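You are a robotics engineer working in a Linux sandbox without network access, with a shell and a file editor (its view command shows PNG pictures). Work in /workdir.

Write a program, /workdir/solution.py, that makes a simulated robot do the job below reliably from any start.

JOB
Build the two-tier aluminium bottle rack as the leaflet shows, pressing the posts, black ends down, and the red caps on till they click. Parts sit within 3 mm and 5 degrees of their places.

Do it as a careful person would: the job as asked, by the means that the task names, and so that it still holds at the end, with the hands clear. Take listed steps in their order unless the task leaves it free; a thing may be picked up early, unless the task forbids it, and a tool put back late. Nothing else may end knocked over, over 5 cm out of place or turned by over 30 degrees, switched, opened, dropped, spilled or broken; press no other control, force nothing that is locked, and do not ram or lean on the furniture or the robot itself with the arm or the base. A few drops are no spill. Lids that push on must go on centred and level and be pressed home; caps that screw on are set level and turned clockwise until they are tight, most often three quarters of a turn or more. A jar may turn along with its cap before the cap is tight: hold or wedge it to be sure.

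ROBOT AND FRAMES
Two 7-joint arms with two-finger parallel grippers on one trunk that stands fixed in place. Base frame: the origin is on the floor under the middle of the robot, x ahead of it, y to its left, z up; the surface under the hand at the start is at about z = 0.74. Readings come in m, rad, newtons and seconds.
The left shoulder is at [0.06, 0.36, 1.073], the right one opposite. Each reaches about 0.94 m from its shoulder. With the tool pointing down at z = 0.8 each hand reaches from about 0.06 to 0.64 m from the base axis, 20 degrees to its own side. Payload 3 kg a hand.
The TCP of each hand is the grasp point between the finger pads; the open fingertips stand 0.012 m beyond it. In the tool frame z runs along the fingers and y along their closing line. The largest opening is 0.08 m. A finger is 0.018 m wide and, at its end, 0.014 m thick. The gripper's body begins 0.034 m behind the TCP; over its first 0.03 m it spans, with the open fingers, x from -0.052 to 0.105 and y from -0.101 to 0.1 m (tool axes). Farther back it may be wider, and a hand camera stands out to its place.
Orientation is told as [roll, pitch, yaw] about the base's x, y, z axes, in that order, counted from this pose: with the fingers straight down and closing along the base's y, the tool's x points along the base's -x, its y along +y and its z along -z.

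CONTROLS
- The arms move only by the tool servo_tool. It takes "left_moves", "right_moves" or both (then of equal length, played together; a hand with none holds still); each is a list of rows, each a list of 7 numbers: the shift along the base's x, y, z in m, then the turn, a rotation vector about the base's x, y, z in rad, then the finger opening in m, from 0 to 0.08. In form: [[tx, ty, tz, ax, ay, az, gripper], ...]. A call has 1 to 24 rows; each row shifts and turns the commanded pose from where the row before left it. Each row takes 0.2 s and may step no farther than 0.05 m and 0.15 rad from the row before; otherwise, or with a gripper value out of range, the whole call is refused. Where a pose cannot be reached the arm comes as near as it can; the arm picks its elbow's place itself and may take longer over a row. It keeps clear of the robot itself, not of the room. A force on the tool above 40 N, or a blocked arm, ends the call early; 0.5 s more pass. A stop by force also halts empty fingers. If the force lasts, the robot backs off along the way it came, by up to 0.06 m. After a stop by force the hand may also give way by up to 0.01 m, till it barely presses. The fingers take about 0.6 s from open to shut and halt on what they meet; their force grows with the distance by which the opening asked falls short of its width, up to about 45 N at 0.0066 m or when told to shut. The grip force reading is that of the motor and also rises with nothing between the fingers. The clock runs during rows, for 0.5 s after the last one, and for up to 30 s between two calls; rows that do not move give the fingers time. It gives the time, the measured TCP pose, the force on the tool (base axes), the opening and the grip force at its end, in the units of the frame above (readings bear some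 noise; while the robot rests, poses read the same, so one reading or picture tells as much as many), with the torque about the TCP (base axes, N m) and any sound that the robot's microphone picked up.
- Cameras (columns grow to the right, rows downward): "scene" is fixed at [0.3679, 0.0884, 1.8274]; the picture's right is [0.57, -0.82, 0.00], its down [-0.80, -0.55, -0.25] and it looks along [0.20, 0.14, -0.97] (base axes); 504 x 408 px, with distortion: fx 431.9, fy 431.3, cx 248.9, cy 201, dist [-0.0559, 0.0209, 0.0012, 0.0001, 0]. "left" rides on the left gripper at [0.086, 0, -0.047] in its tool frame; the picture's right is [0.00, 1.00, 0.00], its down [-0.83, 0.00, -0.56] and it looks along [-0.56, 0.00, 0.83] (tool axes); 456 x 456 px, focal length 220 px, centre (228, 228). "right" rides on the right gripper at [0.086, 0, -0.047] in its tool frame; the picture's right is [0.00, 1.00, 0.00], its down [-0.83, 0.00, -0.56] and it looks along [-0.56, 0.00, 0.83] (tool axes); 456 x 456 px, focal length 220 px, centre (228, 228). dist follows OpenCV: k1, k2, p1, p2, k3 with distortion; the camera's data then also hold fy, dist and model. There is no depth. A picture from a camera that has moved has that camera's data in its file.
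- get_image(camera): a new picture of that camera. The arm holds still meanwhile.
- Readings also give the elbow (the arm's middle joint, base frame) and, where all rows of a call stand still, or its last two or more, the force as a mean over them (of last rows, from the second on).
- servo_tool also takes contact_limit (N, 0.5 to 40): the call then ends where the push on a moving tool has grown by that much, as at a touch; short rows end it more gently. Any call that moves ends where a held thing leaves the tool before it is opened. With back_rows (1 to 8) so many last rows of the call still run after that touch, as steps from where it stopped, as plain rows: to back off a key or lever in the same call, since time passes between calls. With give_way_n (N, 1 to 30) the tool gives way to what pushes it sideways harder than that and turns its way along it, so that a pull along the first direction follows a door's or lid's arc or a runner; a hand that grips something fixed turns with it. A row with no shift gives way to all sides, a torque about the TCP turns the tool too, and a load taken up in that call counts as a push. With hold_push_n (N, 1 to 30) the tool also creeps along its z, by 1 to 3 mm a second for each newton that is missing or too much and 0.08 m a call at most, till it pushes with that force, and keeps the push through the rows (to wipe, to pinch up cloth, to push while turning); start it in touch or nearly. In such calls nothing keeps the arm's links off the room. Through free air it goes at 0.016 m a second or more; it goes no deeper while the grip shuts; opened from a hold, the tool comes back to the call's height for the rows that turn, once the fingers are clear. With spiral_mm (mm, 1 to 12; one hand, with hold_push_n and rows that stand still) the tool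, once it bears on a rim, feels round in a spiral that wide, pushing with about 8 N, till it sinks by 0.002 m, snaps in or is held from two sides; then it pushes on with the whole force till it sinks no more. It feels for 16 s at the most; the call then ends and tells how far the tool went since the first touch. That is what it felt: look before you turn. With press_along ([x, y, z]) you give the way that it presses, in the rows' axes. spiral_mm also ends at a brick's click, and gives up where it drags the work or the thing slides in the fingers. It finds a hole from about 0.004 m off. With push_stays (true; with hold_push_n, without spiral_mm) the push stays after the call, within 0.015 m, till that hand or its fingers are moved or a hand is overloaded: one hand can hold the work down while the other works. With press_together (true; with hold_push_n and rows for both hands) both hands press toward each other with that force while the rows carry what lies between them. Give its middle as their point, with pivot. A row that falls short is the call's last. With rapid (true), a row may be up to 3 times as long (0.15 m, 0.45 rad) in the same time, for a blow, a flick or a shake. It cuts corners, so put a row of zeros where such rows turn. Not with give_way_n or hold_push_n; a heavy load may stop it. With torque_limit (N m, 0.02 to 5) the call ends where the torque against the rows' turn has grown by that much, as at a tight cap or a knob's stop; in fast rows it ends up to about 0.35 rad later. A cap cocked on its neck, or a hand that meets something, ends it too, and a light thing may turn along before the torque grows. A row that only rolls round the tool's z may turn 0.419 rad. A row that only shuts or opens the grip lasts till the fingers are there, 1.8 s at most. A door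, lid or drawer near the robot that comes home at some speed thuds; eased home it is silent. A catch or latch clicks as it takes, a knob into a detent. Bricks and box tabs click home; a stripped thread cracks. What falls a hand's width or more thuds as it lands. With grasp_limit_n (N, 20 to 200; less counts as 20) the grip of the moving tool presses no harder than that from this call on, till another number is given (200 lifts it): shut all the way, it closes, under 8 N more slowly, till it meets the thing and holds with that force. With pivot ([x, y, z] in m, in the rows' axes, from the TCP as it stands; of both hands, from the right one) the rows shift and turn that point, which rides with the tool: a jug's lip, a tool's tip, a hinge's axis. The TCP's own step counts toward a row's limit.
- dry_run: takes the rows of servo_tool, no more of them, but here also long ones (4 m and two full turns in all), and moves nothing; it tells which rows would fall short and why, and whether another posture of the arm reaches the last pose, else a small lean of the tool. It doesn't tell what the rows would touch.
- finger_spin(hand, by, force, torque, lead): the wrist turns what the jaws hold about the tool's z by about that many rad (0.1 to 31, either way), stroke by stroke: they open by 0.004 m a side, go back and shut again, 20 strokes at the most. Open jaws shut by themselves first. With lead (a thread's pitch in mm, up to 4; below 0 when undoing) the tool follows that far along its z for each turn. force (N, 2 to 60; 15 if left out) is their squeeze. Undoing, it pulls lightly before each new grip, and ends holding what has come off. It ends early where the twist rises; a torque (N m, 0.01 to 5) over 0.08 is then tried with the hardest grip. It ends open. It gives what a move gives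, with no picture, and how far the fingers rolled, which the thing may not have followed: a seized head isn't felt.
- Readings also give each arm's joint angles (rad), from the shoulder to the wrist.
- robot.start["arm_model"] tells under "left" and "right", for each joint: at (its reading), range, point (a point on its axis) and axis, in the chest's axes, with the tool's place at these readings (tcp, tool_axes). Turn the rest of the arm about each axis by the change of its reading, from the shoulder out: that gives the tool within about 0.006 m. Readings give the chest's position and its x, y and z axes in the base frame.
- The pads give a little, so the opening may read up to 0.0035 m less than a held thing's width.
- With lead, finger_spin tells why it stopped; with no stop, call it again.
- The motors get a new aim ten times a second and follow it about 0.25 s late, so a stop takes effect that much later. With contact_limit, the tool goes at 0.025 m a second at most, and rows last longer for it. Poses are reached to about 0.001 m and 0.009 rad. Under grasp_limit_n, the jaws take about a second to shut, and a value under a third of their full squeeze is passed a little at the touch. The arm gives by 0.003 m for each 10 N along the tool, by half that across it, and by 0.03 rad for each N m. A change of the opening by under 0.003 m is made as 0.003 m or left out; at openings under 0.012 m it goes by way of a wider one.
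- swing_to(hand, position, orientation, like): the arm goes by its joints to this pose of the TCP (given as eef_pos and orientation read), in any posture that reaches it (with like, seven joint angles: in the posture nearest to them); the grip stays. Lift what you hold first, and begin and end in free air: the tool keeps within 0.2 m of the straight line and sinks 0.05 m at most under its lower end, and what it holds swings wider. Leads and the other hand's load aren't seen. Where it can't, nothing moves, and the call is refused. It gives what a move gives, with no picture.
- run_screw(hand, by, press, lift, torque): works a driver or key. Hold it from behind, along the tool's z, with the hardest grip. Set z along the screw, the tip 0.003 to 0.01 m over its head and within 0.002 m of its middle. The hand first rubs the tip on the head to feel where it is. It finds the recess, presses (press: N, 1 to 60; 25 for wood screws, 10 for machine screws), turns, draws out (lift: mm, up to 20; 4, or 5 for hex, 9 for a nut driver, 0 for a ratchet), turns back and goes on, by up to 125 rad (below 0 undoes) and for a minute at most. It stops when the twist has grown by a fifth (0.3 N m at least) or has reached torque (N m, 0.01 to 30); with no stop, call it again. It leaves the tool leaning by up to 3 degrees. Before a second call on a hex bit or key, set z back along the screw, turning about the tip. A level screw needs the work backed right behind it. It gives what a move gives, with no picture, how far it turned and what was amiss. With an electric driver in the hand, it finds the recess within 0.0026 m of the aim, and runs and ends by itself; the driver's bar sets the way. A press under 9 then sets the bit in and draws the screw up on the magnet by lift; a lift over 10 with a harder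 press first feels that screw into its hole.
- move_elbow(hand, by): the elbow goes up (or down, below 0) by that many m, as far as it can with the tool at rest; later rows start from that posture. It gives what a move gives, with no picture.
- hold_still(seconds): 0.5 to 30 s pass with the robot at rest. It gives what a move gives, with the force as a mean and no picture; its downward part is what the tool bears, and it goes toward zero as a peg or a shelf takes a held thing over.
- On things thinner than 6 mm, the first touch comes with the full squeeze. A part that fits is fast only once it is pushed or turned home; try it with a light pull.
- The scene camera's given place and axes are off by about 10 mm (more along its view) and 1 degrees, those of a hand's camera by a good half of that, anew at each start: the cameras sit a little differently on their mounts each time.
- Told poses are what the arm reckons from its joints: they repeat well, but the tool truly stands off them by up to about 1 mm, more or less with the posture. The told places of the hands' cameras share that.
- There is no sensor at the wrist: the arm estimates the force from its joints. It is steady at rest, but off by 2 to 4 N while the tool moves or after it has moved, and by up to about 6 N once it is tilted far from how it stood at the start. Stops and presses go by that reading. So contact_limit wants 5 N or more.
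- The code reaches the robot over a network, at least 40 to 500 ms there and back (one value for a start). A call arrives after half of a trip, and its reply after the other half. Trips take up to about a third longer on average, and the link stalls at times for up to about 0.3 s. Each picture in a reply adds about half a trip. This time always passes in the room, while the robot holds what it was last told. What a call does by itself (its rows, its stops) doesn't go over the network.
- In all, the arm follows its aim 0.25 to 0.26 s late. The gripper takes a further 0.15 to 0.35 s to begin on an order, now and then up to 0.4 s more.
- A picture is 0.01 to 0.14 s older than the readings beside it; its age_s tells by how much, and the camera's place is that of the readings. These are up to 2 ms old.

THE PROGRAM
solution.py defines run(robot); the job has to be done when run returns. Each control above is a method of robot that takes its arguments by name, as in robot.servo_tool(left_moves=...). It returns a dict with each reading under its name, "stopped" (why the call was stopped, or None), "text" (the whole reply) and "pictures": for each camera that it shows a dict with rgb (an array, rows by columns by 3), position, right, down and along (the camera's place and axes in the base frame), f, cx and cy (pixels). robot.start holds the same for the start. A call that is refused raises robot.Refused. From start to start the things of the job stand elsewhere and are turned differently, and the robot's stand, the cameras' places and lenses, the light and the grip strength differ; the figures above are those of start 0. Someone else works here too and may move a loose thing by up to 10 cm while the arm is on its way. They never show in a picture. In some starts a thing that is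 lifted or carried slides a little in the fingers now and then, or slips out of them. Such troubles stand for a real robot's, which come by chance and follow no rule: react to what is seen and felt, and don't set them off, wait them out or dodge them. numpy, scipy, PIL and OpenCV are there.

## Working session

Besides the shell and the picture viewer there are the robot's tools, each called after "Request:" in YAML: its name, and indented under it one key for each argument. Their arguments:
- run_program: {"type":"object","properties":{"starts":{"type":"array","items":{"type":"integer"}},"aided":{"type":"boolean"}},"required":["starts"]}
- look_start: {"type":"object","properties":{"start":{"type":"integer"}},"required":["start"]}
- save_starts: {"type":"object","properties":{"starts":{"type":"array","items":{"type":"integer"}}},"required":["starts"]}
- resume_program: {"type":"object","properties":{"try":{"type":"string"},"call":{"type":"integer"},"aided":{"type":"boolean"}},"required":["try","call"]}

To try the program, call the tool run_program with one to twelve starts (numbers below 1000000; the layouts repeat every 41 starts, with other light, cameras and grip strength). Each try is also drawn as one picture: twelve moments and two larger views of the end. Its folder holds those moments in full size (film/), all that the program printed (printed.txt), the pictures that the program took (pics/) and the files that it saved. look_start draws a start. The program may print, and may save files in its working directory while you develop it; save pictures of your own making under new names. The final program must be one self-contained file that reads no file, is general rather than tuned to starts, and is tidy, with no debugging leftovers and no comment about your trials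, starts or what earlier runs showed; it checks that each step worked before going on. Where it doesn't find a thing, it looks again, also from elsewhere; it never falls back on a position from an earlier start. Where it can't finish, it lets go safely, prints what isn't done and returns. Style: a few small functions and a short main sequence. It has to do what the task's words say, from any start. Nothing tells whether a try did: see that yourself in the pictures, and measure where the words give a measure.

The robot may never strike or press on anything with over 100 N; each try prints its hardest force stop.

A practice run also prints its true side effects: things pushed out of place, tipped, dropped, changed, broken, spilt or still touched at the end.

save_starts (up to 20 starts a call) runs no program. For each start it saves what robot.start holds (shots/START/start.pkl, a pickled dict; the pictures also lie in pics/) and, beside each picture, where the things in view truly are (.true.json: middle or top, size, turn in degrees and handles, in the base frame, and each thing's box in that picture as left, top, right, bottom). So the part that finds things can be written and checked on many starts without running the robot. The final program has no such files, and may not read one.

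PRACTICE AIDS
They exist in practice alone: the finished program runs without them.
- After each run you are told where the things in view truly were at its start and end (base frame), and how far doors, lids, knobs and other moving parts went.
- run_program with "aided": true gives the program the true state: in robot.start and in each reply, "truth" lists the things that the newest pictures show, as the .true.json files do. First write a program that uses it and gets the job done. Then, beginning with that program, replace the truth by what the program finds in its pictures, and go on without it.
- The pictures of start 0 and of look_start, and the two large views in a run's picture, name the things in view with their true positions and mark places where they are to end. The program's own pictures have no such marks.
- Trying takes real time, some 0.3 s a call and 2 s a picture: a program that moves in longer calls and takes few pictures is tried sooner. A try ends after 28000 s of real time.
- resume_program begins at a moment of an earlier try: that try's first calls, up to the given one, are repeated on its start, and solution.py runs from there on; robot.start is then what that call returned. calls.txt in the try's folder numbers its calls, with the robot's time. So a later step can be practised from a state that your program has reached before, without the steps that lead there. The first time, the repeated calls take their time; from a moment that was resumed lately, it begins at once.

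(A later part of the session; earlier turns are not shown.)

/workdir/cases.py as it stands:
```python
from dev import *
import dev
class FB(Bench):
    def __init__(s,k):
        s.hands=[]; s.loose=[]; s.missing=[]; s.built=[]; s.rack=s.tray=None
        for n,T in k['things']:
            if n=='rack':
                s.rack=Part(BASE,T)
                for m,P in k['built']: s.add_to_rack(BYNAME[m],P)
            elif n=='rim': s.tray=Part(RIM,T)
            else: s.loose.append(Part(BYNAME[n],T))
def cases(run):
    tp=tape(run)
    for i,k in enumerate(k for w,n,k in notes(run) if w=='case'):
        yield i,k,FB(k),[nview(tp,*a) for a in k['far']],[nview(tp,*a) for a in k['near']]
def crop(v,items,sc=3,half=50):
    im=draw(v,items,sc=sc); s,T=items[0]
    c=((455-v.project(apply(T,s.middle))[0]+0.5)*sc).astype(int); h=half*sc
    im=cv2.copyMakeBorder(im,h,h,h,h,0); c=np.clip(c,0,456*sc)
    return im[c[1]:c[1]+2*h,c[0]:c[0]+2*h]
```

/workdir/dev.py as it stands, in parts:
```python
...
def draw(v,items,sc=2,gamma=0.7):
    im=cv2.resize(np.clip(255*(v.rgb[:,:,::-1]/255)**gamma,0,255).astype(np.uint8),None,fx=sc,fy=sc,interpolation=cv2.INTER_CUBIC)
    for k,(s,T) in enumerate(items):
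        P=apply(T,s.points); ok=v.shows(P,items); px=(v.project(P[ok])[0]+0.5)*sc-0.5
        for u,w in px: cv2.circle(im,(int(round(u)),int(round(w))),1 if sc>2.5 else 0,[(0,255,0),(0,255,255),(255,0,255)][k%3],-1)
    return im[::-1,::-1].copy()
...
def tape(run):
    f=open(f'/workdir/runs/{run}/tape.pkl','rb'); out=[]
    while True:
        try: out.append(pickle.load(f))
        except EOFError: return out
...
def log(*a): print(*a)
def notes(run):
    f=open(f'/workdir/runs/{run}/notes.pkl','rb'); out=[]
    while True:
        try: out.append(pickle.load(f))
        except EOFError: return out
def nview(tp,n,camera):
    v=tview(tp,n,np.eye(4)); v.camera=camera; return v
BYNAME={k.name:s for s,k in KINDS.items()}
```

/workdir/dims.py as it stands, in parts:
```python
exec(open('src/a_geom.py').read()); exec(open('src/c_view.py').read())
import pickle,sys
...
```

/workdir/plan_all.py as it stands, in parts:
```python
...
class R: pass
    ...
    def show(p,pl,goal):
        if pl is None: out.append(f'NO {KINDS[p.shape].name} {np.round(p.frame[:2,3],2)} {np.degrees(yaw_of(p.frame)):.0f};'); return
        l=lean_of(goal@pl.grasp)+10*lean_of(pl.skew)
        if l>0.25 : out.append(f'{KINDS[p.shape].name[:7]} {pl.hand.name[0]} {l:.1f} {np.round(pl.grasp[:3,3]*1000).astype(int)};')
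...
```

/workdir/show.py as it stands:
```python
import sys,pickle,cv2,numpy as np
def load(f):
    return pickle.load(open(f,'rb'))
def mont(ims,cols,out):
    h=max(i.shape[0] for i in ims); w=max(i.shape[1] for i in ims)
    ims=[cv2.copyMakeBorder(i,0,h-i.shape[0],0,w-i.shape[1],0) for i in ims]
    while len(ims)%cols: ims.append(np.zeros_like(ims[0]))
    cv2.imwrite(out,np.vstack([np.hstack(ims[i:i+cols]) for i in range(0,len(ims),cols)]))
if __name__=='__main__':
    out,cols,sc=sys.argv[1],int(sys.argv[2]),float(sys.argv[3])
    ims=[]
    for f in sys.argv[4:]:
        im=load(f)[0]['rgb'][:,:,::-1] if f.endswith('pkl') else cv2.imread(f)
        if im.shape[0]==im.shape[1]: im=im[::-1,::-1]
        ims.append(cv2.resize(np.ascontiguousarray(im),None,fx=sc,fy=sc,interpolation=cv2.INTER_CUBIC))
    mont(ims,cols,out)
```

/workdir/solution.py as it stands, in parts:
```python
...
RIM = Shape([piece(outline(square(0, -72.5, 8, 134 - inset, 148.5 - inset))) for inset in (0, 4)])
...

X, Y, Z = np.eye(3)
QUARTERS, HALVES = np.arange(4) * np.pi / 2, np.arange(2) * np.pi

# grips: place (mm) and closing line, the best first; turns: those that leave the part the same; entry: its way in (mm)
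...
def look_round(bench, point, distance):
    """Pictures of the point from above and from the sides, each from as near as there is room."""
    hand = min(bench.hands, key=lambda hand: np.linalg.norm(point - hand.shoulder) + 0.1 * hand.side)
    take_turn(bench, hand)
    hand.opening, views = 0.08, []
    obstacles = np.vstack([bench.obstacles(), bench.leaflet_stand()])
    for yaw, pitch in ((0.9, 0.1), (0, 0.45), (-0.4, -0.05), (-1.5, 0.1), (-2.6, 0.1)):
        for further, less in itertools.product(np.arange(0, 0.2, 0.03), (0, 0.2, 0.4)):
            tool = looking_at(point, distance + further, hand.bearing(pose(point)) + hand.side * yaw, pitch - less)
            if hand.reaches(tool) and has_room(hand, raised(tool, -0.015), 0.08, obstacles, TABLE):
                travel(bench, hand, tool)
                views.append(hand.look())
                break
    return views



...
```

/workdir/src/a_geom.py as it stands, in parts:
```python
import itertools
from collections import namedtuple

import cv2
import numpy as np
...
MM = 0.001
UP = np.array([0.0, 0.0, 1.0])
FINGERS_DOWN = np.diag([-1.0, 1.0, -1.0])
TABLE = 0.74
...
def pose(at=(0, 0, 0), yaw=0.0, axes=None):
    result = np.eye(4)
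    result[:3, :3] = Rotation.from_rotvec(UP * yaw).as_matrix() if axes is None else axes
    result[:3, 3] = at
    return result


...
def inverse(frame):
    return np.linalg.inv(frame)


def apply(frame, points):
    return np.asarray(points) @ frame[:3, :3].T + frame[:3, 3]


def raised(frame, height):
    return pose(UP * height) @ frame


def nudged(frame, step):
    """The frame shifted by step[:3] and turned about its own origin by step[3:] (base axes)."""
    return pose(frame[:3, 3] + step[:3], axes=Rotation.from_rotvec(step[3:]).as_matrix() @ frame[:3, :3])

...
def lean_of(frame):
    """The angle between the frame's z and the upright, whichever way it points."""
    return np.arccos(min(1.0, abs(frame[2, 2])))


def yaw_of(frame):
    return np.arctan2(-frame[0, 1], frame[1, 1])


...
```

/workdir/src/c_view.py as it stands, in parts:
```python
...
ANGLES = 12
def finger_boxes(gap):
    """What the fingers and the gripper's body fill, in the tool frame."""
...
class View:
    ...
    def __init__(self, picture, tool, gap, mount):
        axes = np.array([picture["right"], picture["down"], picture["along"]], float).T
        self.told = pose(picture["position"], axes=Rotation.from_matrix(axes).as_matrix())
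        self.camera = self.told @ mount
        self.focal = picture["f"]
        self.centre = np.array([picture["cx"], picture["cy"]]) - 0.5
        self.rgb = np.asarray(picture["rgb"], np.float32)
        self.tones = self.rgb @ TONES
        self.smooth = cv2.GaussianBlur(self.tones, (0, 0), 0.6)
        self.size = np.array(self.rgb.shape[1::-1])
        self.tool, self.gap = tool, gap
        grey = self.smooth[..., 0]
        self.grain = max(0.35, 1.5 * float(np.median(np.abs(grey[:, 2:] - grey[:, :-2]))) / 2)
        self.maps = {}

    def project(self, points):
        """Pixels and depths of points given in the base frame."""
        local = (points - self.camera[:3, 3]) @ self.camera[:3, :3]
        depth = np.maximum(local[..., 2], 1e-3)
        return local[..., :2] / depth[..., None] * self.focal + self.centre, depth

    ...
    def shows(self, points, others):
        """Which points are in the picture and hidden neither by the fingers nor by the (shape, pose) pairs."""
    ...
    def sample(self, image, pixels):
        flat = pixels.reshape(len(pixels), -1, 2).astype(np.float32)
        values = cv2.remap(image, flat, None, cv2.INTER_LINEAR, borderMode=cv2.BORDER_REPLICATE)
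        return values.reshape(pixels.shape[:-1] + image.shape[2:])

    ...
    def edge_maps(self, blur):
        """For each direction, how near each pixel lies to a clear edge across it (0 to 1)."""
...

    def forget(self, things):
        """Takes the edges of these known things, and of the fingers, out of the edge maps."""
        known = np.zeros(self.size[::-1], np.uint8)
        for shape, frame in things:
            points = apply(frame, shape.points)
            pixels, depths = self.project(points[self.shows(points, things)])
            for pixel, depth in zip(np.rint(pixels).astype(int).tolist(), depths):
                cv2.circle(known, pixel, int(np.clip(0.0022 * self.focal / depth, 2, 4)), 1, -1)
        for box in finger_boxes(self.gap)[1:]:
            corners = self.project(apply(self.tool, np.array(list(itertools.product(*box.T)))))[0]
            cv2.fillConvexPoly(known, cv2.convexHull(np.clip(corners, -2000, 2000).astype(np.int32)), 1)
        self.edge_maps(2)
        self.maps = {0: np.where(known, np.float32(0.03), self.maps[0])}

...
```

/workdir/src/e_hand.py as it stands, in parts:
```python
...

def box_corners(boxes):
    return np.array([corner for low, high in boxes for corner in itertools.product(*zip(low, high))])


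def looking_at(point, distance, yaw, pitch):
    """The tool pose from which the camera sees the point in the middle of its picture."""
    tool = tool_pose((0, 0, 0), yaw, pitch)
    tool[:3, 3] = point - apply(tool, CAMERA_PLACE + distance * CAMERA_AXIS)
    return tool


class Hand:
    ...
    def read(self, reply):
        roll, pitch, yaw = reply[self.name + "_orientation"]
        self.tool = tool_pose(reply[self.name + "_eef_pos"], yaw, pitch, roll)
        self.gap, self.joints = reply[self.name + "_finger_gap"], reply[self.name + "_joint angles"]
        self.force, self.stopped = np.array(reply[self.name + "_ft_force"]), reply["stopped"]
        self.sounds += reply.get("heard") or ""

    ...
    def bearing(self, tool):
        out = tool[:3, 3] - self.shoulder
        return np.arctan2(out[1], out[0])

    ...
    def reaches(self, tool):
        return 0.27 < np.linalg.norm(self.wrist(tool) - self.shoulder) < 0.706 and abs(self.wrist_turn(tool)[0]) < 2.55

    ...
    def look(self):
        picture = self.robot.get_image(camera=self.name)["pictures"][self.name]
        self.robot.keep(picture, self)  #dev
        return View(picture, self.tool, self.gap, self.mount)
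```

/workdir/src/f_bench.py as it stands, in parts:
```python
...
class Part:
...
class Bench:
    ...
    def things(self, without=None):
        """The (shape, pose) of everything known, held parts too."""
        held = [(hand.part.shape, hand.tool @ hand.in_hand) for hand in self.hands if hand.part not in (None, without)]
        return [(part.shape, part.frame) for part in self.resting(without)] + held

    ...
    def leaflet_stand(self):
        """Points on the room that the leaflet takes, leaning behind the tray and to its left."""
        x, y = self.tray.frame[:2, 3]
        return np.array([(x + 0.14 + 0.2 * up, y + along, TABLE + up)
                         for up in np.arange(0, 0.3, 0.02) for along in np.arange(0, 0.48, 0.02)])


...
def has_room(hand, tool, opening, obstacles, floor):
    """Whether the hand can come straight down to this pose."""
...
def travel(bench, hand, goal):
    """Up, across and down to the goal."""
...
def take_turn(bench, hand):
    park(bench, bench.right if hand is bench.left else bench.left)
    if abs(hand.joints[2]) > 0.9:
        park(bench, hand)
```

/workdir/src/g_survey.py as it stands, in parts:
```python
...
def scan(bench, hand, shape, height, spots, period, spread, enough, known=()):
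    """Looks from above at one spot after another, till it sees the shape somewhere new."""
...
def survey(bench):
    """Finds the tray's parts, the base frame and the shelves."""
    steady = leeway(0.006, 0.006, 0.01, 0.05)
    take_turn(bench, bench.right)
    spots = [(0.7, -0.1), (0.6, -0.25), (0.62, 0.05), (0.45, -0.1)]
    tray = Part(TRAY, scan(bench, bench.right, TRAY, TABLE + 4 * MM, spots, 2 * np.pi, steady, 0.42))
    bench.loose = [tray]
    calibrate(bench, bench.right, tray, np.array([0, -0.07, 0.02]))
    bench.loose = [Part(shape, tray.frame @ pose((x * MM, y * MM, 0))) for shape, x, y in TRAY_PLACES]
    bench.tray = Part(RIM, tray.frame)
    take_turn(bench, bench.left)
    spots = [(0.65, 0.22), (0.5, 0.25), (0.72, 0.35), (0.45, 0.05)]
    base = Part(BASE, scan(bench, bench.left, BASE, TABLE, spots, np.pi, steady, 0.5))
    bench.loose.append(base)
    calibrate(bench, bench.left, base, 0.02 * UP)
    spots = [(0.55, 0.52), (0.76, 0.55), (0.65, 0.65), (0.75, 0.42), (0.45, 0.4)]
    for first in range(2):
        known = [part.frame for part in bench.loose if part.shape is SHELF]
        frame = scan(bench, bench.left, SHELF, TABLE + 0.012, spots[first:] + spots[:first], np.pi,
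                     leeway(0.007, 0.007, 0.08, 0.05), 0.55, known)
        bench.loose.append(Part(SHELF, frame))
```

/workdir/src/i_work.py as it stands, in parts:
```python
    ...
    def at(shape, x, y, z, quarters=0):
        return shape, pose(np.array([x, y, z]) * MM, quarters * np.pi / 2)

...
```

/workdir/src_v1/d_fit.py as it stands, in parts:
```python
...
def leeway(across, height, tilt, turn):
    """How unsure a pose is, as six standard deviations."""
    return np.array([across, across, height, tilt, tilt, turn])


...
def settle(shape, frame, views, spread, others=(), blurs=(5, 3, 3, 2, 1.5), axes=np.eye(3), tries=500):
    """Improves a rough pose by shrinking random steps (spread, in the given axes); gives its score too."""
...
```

View /workdir/m.jpg

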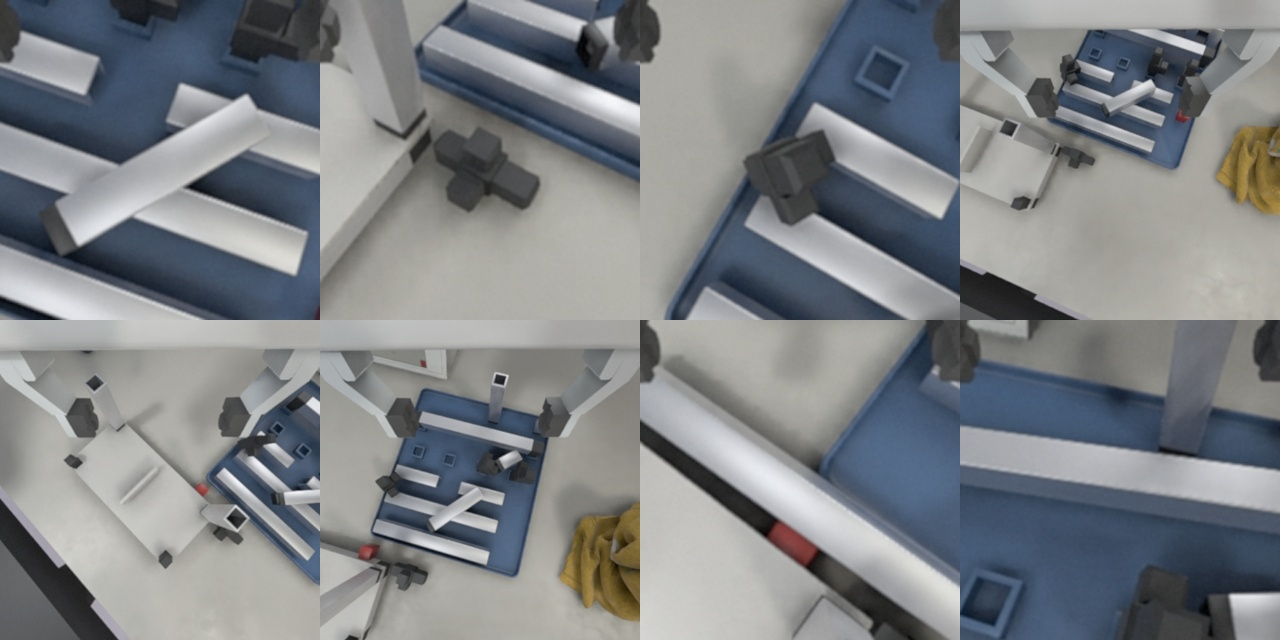

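```bash
cd /workdir && cat > t11.py <<'E'
from dev import *
for run in sorted(glob.glob('runs/01[14]_start*')):
    run=run[5:]
    try: N=[(n,k) for w,n,k in notes(run) if w=='relocate']
    except Exception as e: print(run,'no notes'); continue
    tp=tape(run); S={}
    for n,k in N[:40]:
        v=nview(tp,n,k['camera'])
        ref=np.percentile(v.rgb.reshape(-1,3),80,axis=0)
        oth=[(BYNAME[a],T) for a,T in k['others'] if a in BYNAME]
        def add(name,P,skip=None):
            ok=v.shows(P,[o for o in oth if o[1] is not skip])
            if ok.any(): S.setdefault(name,[]).append(v.sample(v.rgb,v.project(P[ok])[0])/ref)
        for a,T in k['others']:
            if a=='corner joint': add('black',apply(T,np.array([[0,0,z] for z in (10,30,50)]+[[17,0,30],[0,17,30]])*MM),T)
            if a=='red cap': add('red',apply(T,np.array([[0,0,11],[3,3,11],[-3,-3,11]])*MM),T)
            if a=='long rail': add('metal',apply(T,np.array([[x,0,10] for x in range(-80,81,20)])*MM),T)
            if a=='long post': add('post',apply(T,np.array([[0,0,z] for z in range(20,80,15)])*MM),T)
            if a=='rim':
                add('blue',apply(T,np.array([[x,y,0] for x in range(-110,110,20) for y in (-125,-170,-25)])*MM))
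                add('table',apply(T,np.array([[x,-240,-4] for x in range(0,110,20)])*MM))
    print(run,ref.round(),end=' ')
    for a in ('black','red','metal','post','blue','table'):
        if a not in S: continue
        c=np.concatenate(S[a]); l=c.mean(1); q=np.log((c[:,0]+.03)/(c[:,2]+.03))
        print(f'| {a} {np.percentile(l,5):.2f}-{np.percentile(l,95):.2f} {np.percentile(q,5):.2f}..{np.percentile(q,95):.2f}',end=' ')
    print()
E
python3 t11.py
```

```text
011_start1 [218. 192. 169.] | black 0.08-0.35 -0.13..0.05 | red 0.18-0.55 0.76..1.12 | metal 0.47-1.22 -0.22..-0.03 | post 0.49-0.87 -0.17..0.01 
011_start2 [177. 165. 150.] | black 0.06-0.40 -0.20..0.06 | red 0.16-0.63 0.51..1.06 | metal 0.42-1.13 -0.28..-0.05 | post 0.42-0.91 -0.16..0.02 
011_start3 [132. 130. 117.] | black 0.04-0.27 -0.25..0.00 | red 0.27-0.37 0.91..0.99 | metal 0.32-1.49 -0.49..-0.08 | post 0.41-0.92 -0.23..-0.06 
011_start4 [206. 189. 175.] | black 0.05-0.33 -0.15..0.16 | red 0.14-0.40 0.63..1.22 | metal 0.32-1.35 -0.39..-0.09 | post 0.36-0.76 -0.29..-0.02 
011_start6 [184. 168. 156.] | black 0.05-0.39 -0.14..0.04 | red 0.12-0.55 0.57..1.20 | metal 0.36-1.34 -0.27..-0.02 | post 0.04-0.79 -0.17..-0.01 
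011_start7 [195. 184. 171.] | black 0.05-0.45 -0.24..0.05 | red 0.15-0.78 0.45..1.11 | metal 0.41-1.52 -0.37..-0.03 | post 0.36-0.70 -0.30..-0.00 
014_start2 [169. 155. 138.] | black 0.07-0.41 -0.15..0.04 | red 0.17-0.59 0.61..1.10 | metal 0.41-1.26 -0.24..-0.05 | post 0.38-0.84 -0.25..0.03 | blue 0.14-0.55 -0.71..-0.12 | table 0.77-0.98 -0.02..0.03 
014_start29 [173. 158. 142.] | black 0.07-0.33 -0.13..0.11 | red 0.18-0.77 -0.06..1.14 | metal 0.39-1.27 -0.26..-0.03 | post 0.45-0.77 -0.23..-0.02 | blue 0.15-0.75 -0.66..-0.02 | table 0.80-1.10 0.00..0.08 
014_start30 [166. 163. 153.] | black 0.06-0.33 -0.26..0.01 | red 0.17-0.53 0.81..1.19 | metal 0.43-1.20 -0.23..-0.01 | post 0.40-0.81 -0.25..0.00 | blue 0.13-0.49 -0.73..-0.18 | table 0.83-0.98 -0.01..0.05 
014_start31 [160. 152. 144.] | black 0.05-0.34 -0.28..-0.00 | red 0.15-0.42 0.71..1.06 | metal 0.45-1.57 -0.25..-0.04 | post 0.41-0.77 -0.40..-0.01 | blue 0.15-0.51 -0.63..-0.23 | table 0.90-1.07 -0.02..0.03 
014_start37 [179. 169. 155.] | black 0.05-0.47 -0.17..0.02 | red 0.16-0.60 0.66..1.19 | metal 0.35-1.30 -0.27..-0.03 | post 0.28-0.75 -0.43..-0.03 | blue 0.09-0.45 -0.78..-0.15 | table 0.74-1.04 -0.01..0.06 
014_start8 [171. 159. 147.] | black 0.07-0.33 -0.18..-0.00 | red 0.16-0.81 -0.04..1.06 | metal 0.45-1.51 -0.26..-0.05 | post 0.40-0.75 -0.34..-0.01 | blue 0.19-0.52 -0.67..-0.16 | table 0.90-1.09 -0.02..0.03 
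```

```bash
cd /workdir && rm -rf src_v2 && cp -r src src_v2 && cat > t12.py <<'E'
from dev import *
run='014_start30'; tp=tape(run)
n,k=[(n,k) for w,n,k in notes(run) if w=='relocate' and k['kind']=='rack'][1]
v=nview(tp,n,k['camera'])
xs=np.arange(-50,50,0.2); zs=np.arange(30,-2,-0.2)
P=np.array([[(x,-59.8,z) for x in xs] for z in zs])*MM
im=v.sample(v.rgb,v.project(apply(k['frame'],P))[0])
r=(im[...,0]/(im[...,1]+5))>1.35
print(xs[np.flatnonzero(r.mean(0)>0.2)][[0,-1]],zs[np.flatnonzero(r.mean(1)>0.1)][[0,-1]])
a=np.clip(im[...,::-1],0,255).astype(np.uint8)
ims=[a]
for kind,i in (('red cap',1),('long rail',0),('short rail',0)):
    n,k=[(n,k) for w,n,k in notes(run) if w=='hold' and k['kind']==kind][i]
    v=nview(tp,n,k['camera']); ims.append(crop(v,[(BYNAME[kind],k['frame'])],4,50) if 0 else draw(v,[],sc=2)[0:500,200:700])
mont(ims,2,'m.jpg')
E
python3 t12.py
```

```text
[-30.   29.6] [18.   7.8]
```

View /workdir/m.jpg

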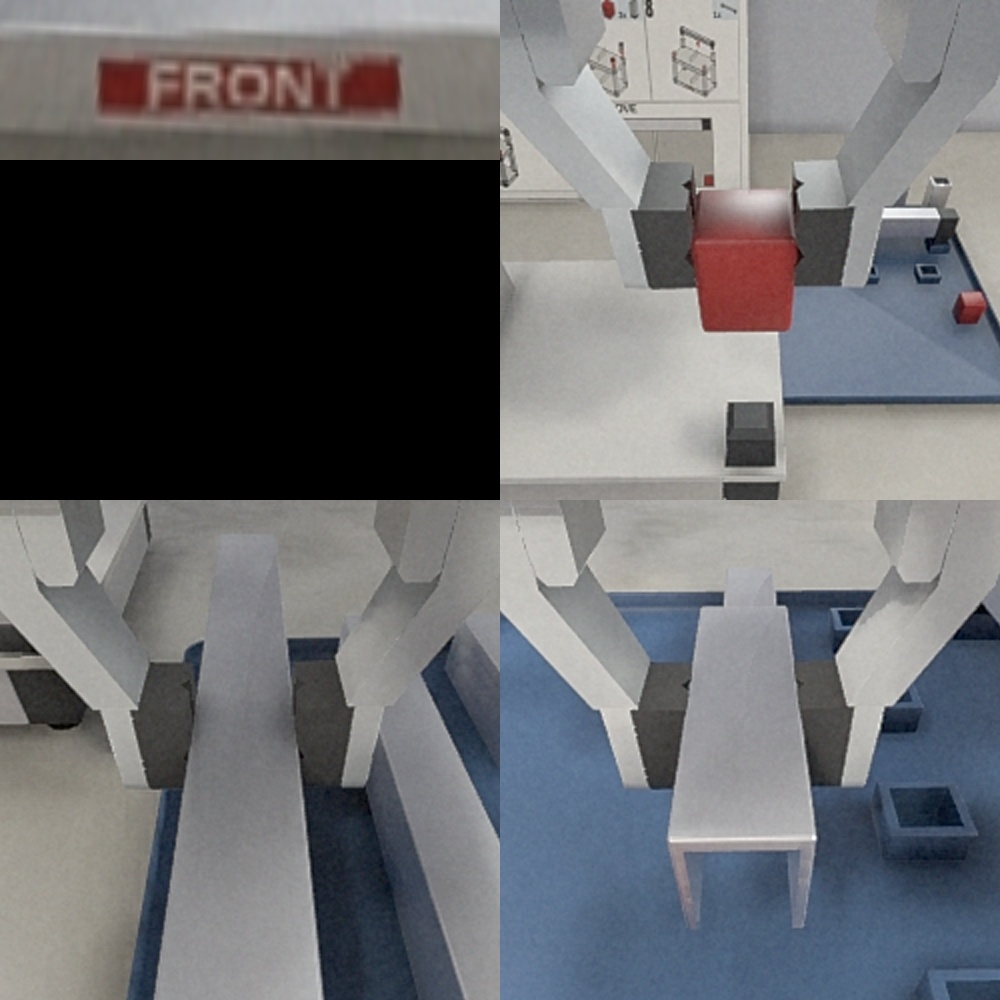

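```bash
cd /workdir && python3 - <<'E'
import re
def sub(f,a,b,n=1):
    s=open(f).read(); assert a in s,(f,a); open(f,'w').write(s.replace(a,b,n))
f='src/a_geom.py'
sub(f,'from collections import namedtuple\n','from collections import namedtuple\nfrom functools import cached_property\n')
sub(f,'''UP = np.array([0.0, 0.0, 1.0])
''','''X, Y, Z = np.eye(3)
UP = Z
''')
sub(f,'''    return pose(UP * height) @ frame
''','''    return pose(UP * height) @ frame


def turned(vector):
    return pose(axes=Rotation.from_rotvec(vector).as_matrix())
''')
sub(f,'np.arccos(min(1.0, abs(frame[2, 2])))','np.arccos(np.minimum(1.0, np.abs(frame[..., 2, 2])))')
sub(f,'np.arctan2(-frame[0, 1], frame[1, 1])','np.arctan2(-frame[..., 0, 1], frame[..., 1, 1])')
E
cat > src/b_shapes.py <<'E'

# ---------------------------------------------------------------- the kit (sizes in mm, origins at the foot)

METAL, BLACK, RED = range(3)


def box_corners(boxes):
    return np.array([corner for low, high in boxes for corner in itertools.product(*zip(low, high))])


class Shape:
    """A part as coloured boxes, points along its edges, and points on its plain faces."""

    def __init__(self, pieces):
        self.boxes, self.colours, self.points, self.directions, self.plain = (np.concatenate(p) for p in zip(*pieces))
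        self.middle = (self.points.min(0) + self.points.max(0)) / 2
        self.half = self.points.max(0) - self.middle

    def placed(self, frame):
        """This shape as a piece of a larger one; the frame turns by quarter turns only."""
        return (np.sort(apply(frame, self.boxes), axis=1), self.colours, apply(frame, self.points),
                self.directions @ frame[:3, :3].T, apply(frame, self.plain))

    @cached_property
    def paint(self):
        """Points well inside the shape, as many for each of its colours, and their colours."""
        random, points = np.random.default_rng(0), []
        for colour in np.unique(self.colours):
            low, high = self.boxes[self.colours == colour].transpose(1, 0, 2)
            inset, volume = np.minimum(0.45 * (high - low), 5 * MM), (high - low).prod(1)
            which = random.choice(len(low), 14, p=volume / volume.sum())
            points.append(random.uniform((low + inset)[which], (high - inset)[which]))
        return np.concatenate(points), np.repeat(np.unique(self.colours), 14)


def piece(lines=(), boxes=(), plain=(), colour=METAL):
    points, directions = [np.zeros((0, 3))], [np.zeros((0, 3))]
    for start, end in np.array(lines, float) * MM:
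        length = np.linalg.norm(end - start)
        count = max(2, int(length / (3.5 * MM if length > 0.05 else 2 * MM)))
        points.append(np.linspace(start, end, count + 2)[1:-1])
        directions.append(np.tile((end - start) / length, (count, 1)))
    boxes = (np.reshape(boxes, (-1, 2, 3)) + [[0.15], [-0.15]]) * MM
    return (boxes, np.full(len(boxes), colour), np.concatenate(points), np.concatenate(directions),
            np.reshape(plain, (-1, 3)) * MM)


def square(x, y, z, half_x, half_y):
    return [(x + i * half_x, y + j * half_y, z) for i, j in ((-1, -1), (1, -1), (1, 1), (-1, 1))]


def outline(corners):
    return list(zip(corners, corners[1:] + corners[:1]))


def block(x, y, half_x, half_y, foot, head, colour=METAL, taper=(0, 0)):
    """An upright box from foot to head, whose head end may be chamfered by taper in x and y."""
    shoulder = head - np.sign(head - foot) * 2.8 if any(taper) else head
    levels = [square(x, y, foot, half_x, half_y), square(x, y, shoulder, half_x, half_y)]
    if any(taper):
        levels.append(square(x, y, head, half_x - taper[0], half_y - taper[1]))
    lines = [line for level in levels for line in outline(level)]
    lines += [line for lower, upper in zip(levels, levels[1:]) for line in zip(lower, upper)]
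    boxes = [np.sort([(*level[0][:2], foot), level[2]], axis=0) for level in levels[1:]]
    return piece(lines, boxes, colour=colour)


def spigot(x, y, foot, head):
    return block(x, y, 7.5, 7.5, foot, head, BLACK, (2.2, 2.2))


def post(length):
    foot, collar, head = (square(0, 0, z, 9.9, 9.9) for z in (0, 7.5, length))
    return Shape([piece(outline(foot) + outline(collar), [(foot[0], (9.9, 9.9, 7.8))], colour=BLACK),
                  piece(outline(head) + outline(square(0, 0, length, 7.6, 7.6)) + list(zip(foot, head)),
                        [(collar[0], head[2])])])


def rail(length):
    """A channel that is open below."""
    top, bottom = square(0, 0, 19.7, length / 2, 10), square(0, 0, 0, length / 2, 10)
    roof, lips = square(0, 0, 17.8, length / 2, 8), square(0, 0, 0, length / 2, 8)
    inner = outline(lips)[::2] + outline(roof)[1::2] + list(zip(roof, lips))
    return Shape([piece(outline(top) + outline(bottom)[::2] + list(zip(top, bottom)) + inner, [(bottom[0], top[2])])])


def cap():
    foot, shoulder, top = square(0, 0, 0.4, 9.7, 9.7), square(0, 0, 21.5, 9.7, 9.7), square(0, 0, 22, 9.2, 9.2)
    lines = outline(foot) + outline(top) + list(zip(foot, shoulder)) + outline(square(0, 0, 0.4, 7.6, 7.6))
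    return Shape([piece(lines, [(foot[0], (9.7, 9.7, 21.3))], colour=RED)])


CORNERS = [(-110, -50), (110, -50), (110, 50), (-110, 50)]
BASE = Shape([block(x, y, 10, 10, 4, 24, BLACK) for x, y in CORNERS] + [spigot(x, y, 24, 50) for x, y in CORNERS]
             + [block(0, y, 100, 9.8, 4, 23.8) for y in (-50, 50)] + [block(x, 0, 9.8, 40, 4, 23.8) for x in (-110, 110)]
             + [piece(plain=[(x, 0, 10) for x in range(-70, 71, 20)])])
LABEL = Shape([block(0, -60, 30, 0.2, 8, 18, RED)])
SHELF = Shape([piece(outline(square(0, 0, 3, 122, 62)), [((-122, -62, 0), (122, 62, 3))],
                     [(side * x, y, 3) for side in (-1, 1) for x in (45, 65, 85) for y in range(-45, 46, 15)]),
               block(0, 0, 2.9, 39.8, 3, 29.8)] + [piece(outline(square(x, y, 3, 8.3, 8.3))) for x, y in CORNERS])
JOINT = Shape([spigot(0, 0, 20, 0), block(0, 0, 9.8, 9.8, 20, 40, BLACK), spigot(0, 0, 40, 62),
               block(17, 0, 7, 7.6, 22, 38, BLACK, (0, 2.2)), block(0, 17, 7.6, 7, 22, 38, BLACK, (2.2, 0))])
GUARD = Shape([block(0, 0, 100, 9.9, 18, 37.8)] + [block(x, 0, 9.9, 9.9, 18, 38, BLACK) for x in (-110, 110)]
              + [spigot(x, 0, 18, 0) for x in (-110, 110)])
CAP, LONG_POST, SHORT_POST, LONG_RAIL, SHORT_RAIL = cap(), post(100), post(45), rail(199), rail(79)

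TRAY_PLACES = ([(LONG_POST, -112.5 + 45 * i, 52) for i in range(4)] + [(SHORT_POST, x, 52) for x in (67.5, 112.5)]
               + [(JOINT, -99 + 62 * i, -54) for i in range(4)] + [(CAP, 109, y) for y in (-117, -177)]
               + [(SHORT_RAIL, x, -100) for x in (-82, 38)] + [(LONG_RAIL, -22, y) for y in (-147, -194)]
               + [(GUARD, 0, 0)])
SOCKETS = [(x, y) for shape, x, y in TRAY_PLACES if shape is JOINT] + [(-110, 0), (110, 0)]
FULL_TRAY = Shape([shape.placed(pose((x * MM, y * MM, 0))) for shape, x, y in TRAY_PLACES])
TRAY = Shape([piece(outline(square(0, -72.5, 8, 134 - inset, 148.5 - inset))) for inset in (0, 4)]
             + [piece(outline(square(x, y, z, half, half))) for x, y in SOCKETS for z, half in ((8, 8), (8, 11), (0, 11))])

QUARTERS, HALVES = np.arange(4) * np.pi / 2, np.arange(2) * np.pi


def grips(places, ways, width=20):
    return [(np.array(at) * MM, way, width * MM) for at in places for way in ways]


# grips: place, closing line and width, the best first; turns: those that leave the part the same; entry: its way in
Kind = namedtuple("Kind", "name grips turns entry clicks")
KINDS = {
    BASE: Kind("base frame", grips([(x, y, 17) for x in (0, -30, 30) for y in (-50, 50)], [Y]), HALVES, 0, False),
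    SHELF: Kind("shelf", grips([(0, y, 20) for y in (0, -15, 15, -30, 30)], [X], 6), HALVES, 26 * MM, False),
    LONG_POST: Kind("long post", grips([(0, 0, 82), (0, 0, 55)], [X, Y]), QUARTERS, 22 * MM, True),
    SHORT_POST: Kind("short post", grips([(0, 0, 32)], [X, Y]), QUARTERS, 18 * MM, True),
    CAP: Kind("red cap", grips([(0, 0, 11)], [X, Y]) + grips([(0, 0, 11)], [Z], 22), QUARTERS, 18 * MM, True),
    JOINT: Kind("corner joint", grips([(0, 0, 54), (0, 0, 57)], [X, Y], 15) + grips([(7, 0, 30)], [X], 34)
                + grips([(0, 7, 30)], [Y], 34) + grips([(0, 0, 31)], [Z], 62), [0.0], 20 * MM, False),
    SHORT_RAIL: Kind("short rail", grips([(x, 0, 10) for x in (0, -25, 25)], [Y, Z]), HALVES, 20 * MM, False),
    LONG_RAIL: Kind("long rail", grips([(x, 0, 10) for x in (-25, 25, -55, 55, -85, 85)], [Y, Z]), HALVES, 20 * MM, False),
    GUARD: Kind("guard rail", grips([(x, 0, 29) for x in (-30, 30, -60, 60, -88, 88)], [Y, Z]), HALVES, 18 * MM, False),
}


def alike(shape, frame):
    """The poses in which the part looks the same as in this one."""
    return [frame @ pose(yaw=turn) for turn in KINDS[shape].turns]

E
python3 - <<'E'
def sub(f,a,b,n=1):
    s=open(f).read(); assert a in s,(f,a); open(f,'w').write(s.replace(a,b,n))
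f='/workdir/src/c_view.py'
s=open(f).read()
i=s.index('    def forget(self, things):')
s=s[:i]+'''    def fill(self, image, boxes, frame, rim):
        """Marks the pixels that the boxes cover, and a rim of pixels round them."""
        for box in boxes:
            pixels, depths = self.project(apply(frame, box_corners([box])))
            if depths.min() > 0.005:
                hull = cv2.convexHull(np.rint(pixels).astype(np.int32))
                cv2.fillConvexPoly(image, hull, 1)
                cv2.polylines(image, [hull], True, 1, 2 * rim + 1)
        return image

    def without(self, things):
        """A copy for a search: with maps of the colours, and blind to the fingers and to these known things."""
        view, blank = copy.copy(self), np.zeros(self.size[::-1], np.uint8)
        fingers = self.fill(blank.copy(), finger_boxes(self.gap)[1:], self.tool, 1)
        edges, known = fingers.copy(), [fingers.copy() for _ in (METAL, BLACK, RED)]
        for shape, frame in things:
            points = apply(frame, shape.points)
            pixels, depths = self.project(points[self.shows(points, things)])
            for pixel, depth in zip(np.rint(pixels).astype(int).tolist(), depths):
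                cv2.circle(edges, pixel, int(np.clip(0.0022 * self.focal / depth, 2, 4)), 1, -1)
            for colour in (BLACK, RED):
                self.fill(known[colour], shape.boxes[shape.colours == colour], frame, 2)
        self.edge_maps(2)
        view.maps = {0: np.where(edges, np.float32(0.03), self.maps[0])}
        rgb = cv2.GaussianBlur(self.rgb, (0, 0), 1.5) / np.percentile(self.rgb, 80, axis=(0, 1)).astype(np.float32)
        red, green, blue = np.log(rgb + 0.03).transpose(2, 0, 1)
        grey, dark = 1 / (1 + ((red - blue) / 0.33) ** 6), 1 / (1 + (rgb.mean(2) / 0.42) ** 6)
        spots = [cv2.morphologyEx(image, cv2.MORPH_TOPHAT, np.ones((91, 91)))
                 for image in (grey * dark, np.clip((red - green - 0.3) / 0.3, 0, 1))]
        view.colours = np.where(known, np.float32(0.2), [grey * (1 - dark), *spots])
        view.colours[:, [0, -1], :] = view.colours[:, :, [0, -1]] = 0.2
        return view

    def locate(self, points, local):
        """For many poses in the camera's frame, the points' bearings, and the rows and columns where they show."""
        x, y, z = (local[:, :, :3] @ points.T.astype(np.float32) + local[:, :, 3:]).transpose(1, 0, 2)
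        x, y = x / np.maximum(z, 1e-3), y / np.maximum(z, 1e-3)
        column = np.clip(x * self.focal + self.centre[0] + 0.5, 0, self.size[0] - 1).astype(int)
        row = np.clip(y * self.focal + self.centre[1] + 0.5, 0, self.size[1] - 1).astype(int)
        return x, y, row, column

    def match(self, shape, chosen, poses, blur):
        """For many poses at once, how well edge points lie on edges, plain faces on none, and colours agree."""
        maps = self.edge_maps(blur)
        local = (inverse(self.camera) @ poses)[:, :3].astype(np.float32)
        x, y, row, column = self.locate(shape.points[chosen], local)
        dx, dy, dz = (local[:, :, :3] @ shape.directions[chosen].T.astype(np.float32)).transpose(1, 0, 2)
        angle = np.rint(np.arctan2(x * dz - dx, dy - y * dz) * (ANGLES / np.pi)).astype(int) % ANGLES
        score = maps[angle, row, column].mean(1)
        if len(shape.plain):
            score -= 0.4 * maps[-1][self.locate(shape.plain, local)[2:]].mean(1)
        if self.colours is not None:
            points, colours = shape.paint
            score += 0.5 * (self.colours[(colours, *self.locate(points, local)[2:])].mean(1) - 1)
        return score

'''
s=s.replace('        self.maps = {}\n','        self.maps, self.colours = {}, None\n')
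open(f,'w').write(s)
sub('/workdir/src/a_geom.py','import itertools\n','import copy\nimport itertools\n')
f='/workdir/src/g_survey.py'
sub(f,'Part(TRAY, scan(bench, bench.right, TRAY,','Part(FULL_TRAY, scan(bench, bench.right, FULL_TRAY,')
sub(f,'Part(RIM,','Part(TRAY,')
sub('/workdir/src/z_spy.py','is RIM','is TRAY')
sub('/workdir/cases.py','RIM','TRAY')
sub('/workdir/plan_all.py','RIM','TRAY')
sub('/workdir/src/e_hand.py','''def box_corners(boxes):
    return np.array([corner for low, high in boxes for corner in itertools.product(*zip(low, high))])


''','')
E
cat > src/j_seek.py <<'E'

# ---------------------------------------------------------------- finding a part that has strayed

CUBE_TURNS = Rotation.create_group("O")


def look_round(bench, point, distance):
    """Pictures of the point from above and from the sides, each from as near as there is room."""
    hand = min(bench.hands, key=lambda hand: np.linalg.norm(point - hand.shoulder) + 0.1 * hand.side)
    take_turn(bench, hand)
    hand.opening, views = 0.08, []
    obstacles = np.vstack([bench.obstacles(), bench.leaflet_stand()])
    for yaw, pitch in ((0.9, 0.1), (0, 0.45), (-0.4, -0.05), (-1.5, 0.1), (-2.6, 0.1)):
        for further, less in itertools.product(np.arange(0, 0.2, 0.03), (0, 0.2, 0.4)):
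            tool = looking_at(point, distance + further, hand.bearing(pose(point)) + hand.side * yaw, pitch - less)
            if hand.reaches(tool) and has_room(hand, raised(tool, -0.015), 0.08, obstacles, TABLE):
                travel(bench, hand, tool)
                views.append(hand.look())
                break
    return views


def resting_poses(shape, places, tops, random):
    """Random poses in which the shape may lie at these places: mostly level, on the table or up on other things."""
    count = len(places)
    level = CUBE_TURNS[random.integers(24, size=count) if shape.half[1] < 0.03 else np.zeros(count, int)]
    lean = random.normal(size=(count, 3)) * random.choice([0, 0.12, 0.4], (count, 1))
    turns = Rotation.from_rotvec(np.outer(random.uniform(0, 2 * np.pi, count), UP)) * Rotation.from_rotvec(lean) * level
    poses = np.tile(np.eye(4, dtype=np.float32), (count, 1, 1))
    poses[:, :3, :3] = turns.as_matrix()
    floors = TABLE + (tops - TABLE) * random.choice([0, 0, 0.1, 0.25, 0.5, 0.85, 1], count)
    poses[:, :3, 3] = np.column_stack([places, floors + np.abs(poses[:, 2, :3]) @ shape.half + 0.002])
    return poses


def distinct(poses, count, each):
    """The first poses of the list, no more than so many at each place."""
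    found = []
    for frame in poses:
        if len(found) < count and sum(np.linalg.norm(frame[:3, 3] - other[:3, 3]) < 0.015 for other in found) < each:
            found.append(frame)
    return np.array(found)


def candidates(bench, shape, views, hint, spread):
    """Rough poses of the part round the hint: random ones are scored in all views, and the better ones bred."""
    random = np.random.default_rng(0)
    centred = Shape([shape.placed(pose(-shape.middle))])
    chosen = random.permutation(len(shape.points))
    heights, points = np.full((200, 200), TABLE), bench.obstacles()

    def cells(places):
        return tuple(np.clip(places[:, :2] * 100 + 100, 0, 199).astype(int).T)

    def scores(poses, blur, most):
        return sum(view.match(centred, chosen[:most], poses, blur) for view in views)

    np.maximum.at(heights, cells(points), points[:, 2])
    heights, poses = cv2.dilate(heights, np.ones((11, 11))), [pose(hint)]
    for scatter in (spread, 0.008):
        middles, poses = distinct(poses, 10, 1)[:, :2, 3], []
        for _ in range(12):
            places = random.choice(middles, 20000) + random.normal(size=(20000, 2)) * scatter
            batch = resting_poses(centred, places, heights[cells(places)], random)
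            poses.extend(batch[np.argsort(-scores(batch, 4, 30))[:120]])
        poses = np.array(poses)
        for blur, step, keep in ((4, 0.005, 700), (3, 0.004, 400), (3, 0.003, 200), (2, 0.002, 150), (2, 0.002, 100)):
            brood, noise = np.repeat(poses[:, None], 16, 1), random.normal(size=(len(poses), 15, 6)) * step
            turns = Rotation.from_rotvec(1.3 * noise[..., 3:].reshape(-1, 3) / (centred.half.sum() - centred.half))
            brood[:, 1:, :3, :3] = brood[:, 1:, :3, :3] @ turns.as_matrix().reshape(-1, 15, 3, 3)
            brood[:, 1:, :3, 3] += noise[..., :3]
            merit = scores(brood.reshape(-1, 4, 4), blur, 80).reshape(-1, 16)
            order = np.argsort(-merit.max(1))[:keep]
            poses = brood[order, merit.argmax(1)[order]]
    return [frame.astype(float) @ pose(-shape.middle) for frame in distinct(poses, 9, 3)]

E
cat > t7.py <<'E'
from cases import *
ims=[]
for i,k,b,far,near in cases(sys.argv[1]):
    if sys.argv[2:] and str(i) not in sys.argv[2:]: continue
    sh=BYNAME[k['kind']]; t0=time.time()
    W=[v.without(b.things()) for v in far]; t1=time.time()
    C=candidates(b,sh,W,k['hint'],0.08); t2=time.time()
    out=[]
    for F in C:
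        sc,F=settle(sh,F,W,leeway(.002,.002,.06,.06),b.things(),(2,2,1.5))
        out.append((sc,0,F))
    out.sort(key=lambda o:-o[0])
    print(i,k['kind'],k['truth'] and (k['truth']['centre'],k['truth']['tilt']),f'{t1-t0:.0f}s {t2-t1:.0f}s {time.time()-t2:.0f}s')
    for sc,su,F in out[:5]: print('    ',round(sc,2),np.round(apply(F,sh.middle)*1000),round(np.degrees(np.arccos(F[2,2]))),end='')
    print(flush=True)
    ims.append(crop(far[1],[(sh,out[0][2])]))
mont(ims,4,'m.jpg')
E
python3 t7.py 015_start9
```

```text
0 long post ([0.591, -0.169, 0.774], 90) 2s 6s 0s
     0.56 [ 591. -166.  775.] 90     0.56 [ 591. -166.  775.] 91     0.56 [ 591. -166.  775.] 91
1 corner joint ([0.458, -0.12, 0.757], 90) 2s 5s 1s
     0.58 [ 461. -117.  744.] 96     0.58 [ 461. -117.  744.] 96     0.56 [ 460. -121.  743.] 78     0.55 [ 457. -119.  756.] 87     0.51 [ 458. -118.  757.] 80
2 corner joint ([0.602, -0.055, 0.776], 23) 2s 5s 0s
     0.57 [ 458. -119.  757.] 88     0.56 [ 459. -119.  756.] 90     0.43 [602. -54. 776.] 24     0.43 [602. -54. 775.] 23     0.43 [602. -54. 776.] 22
3 red cap None 2s 5s 0s
     0.19 [ 461. -136.  746.] 74     0.18 [ 466. -138.  745.] 77     0.16 [ 462. -139.  754.] 69     0.16 [ 460. -141.  759.] 105     0.15 [ 460. -140.  760.] 104
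4 red cap None 2s 5s 0s
     0.57 [484. -41. 759.] 84     0.55 [485. -40. 759.] 83     0.55 [484. -41. 758.] 87
5 short post None 2s 5s 0s
     0.59 [ 694. -231.  766.] 98     0.56 [ 694. -231.  767.] 99     0.51 [ 694. -232.  768.] 96     0.29 [841. -42. 754.] 110     0.29 [842. -41. 754.] 109
6 long rail ([0.494, -0.031, 0.758], 67) 2s 5s 1s
     0.73 [495. -29. 758.] 66     0.72 [495. -29. 758.] 67     0.72 [495. -29. 758.] 66     0.62 [494. -16. 758.] 157     0.61 [494. -12. 758.] 159
7 guard rail ([0.728, -0.167, 0.763], 90) 2s 6s 0s
     0.52 [ 728. -166.  764.] 90     0.52 [ 728. -166.  764.] 91     0.44 [ 746. -164.  763.] 87     0.41 [ 738. -165.  772.] 177     0.4 [ 737. -165.  773.] 179
```

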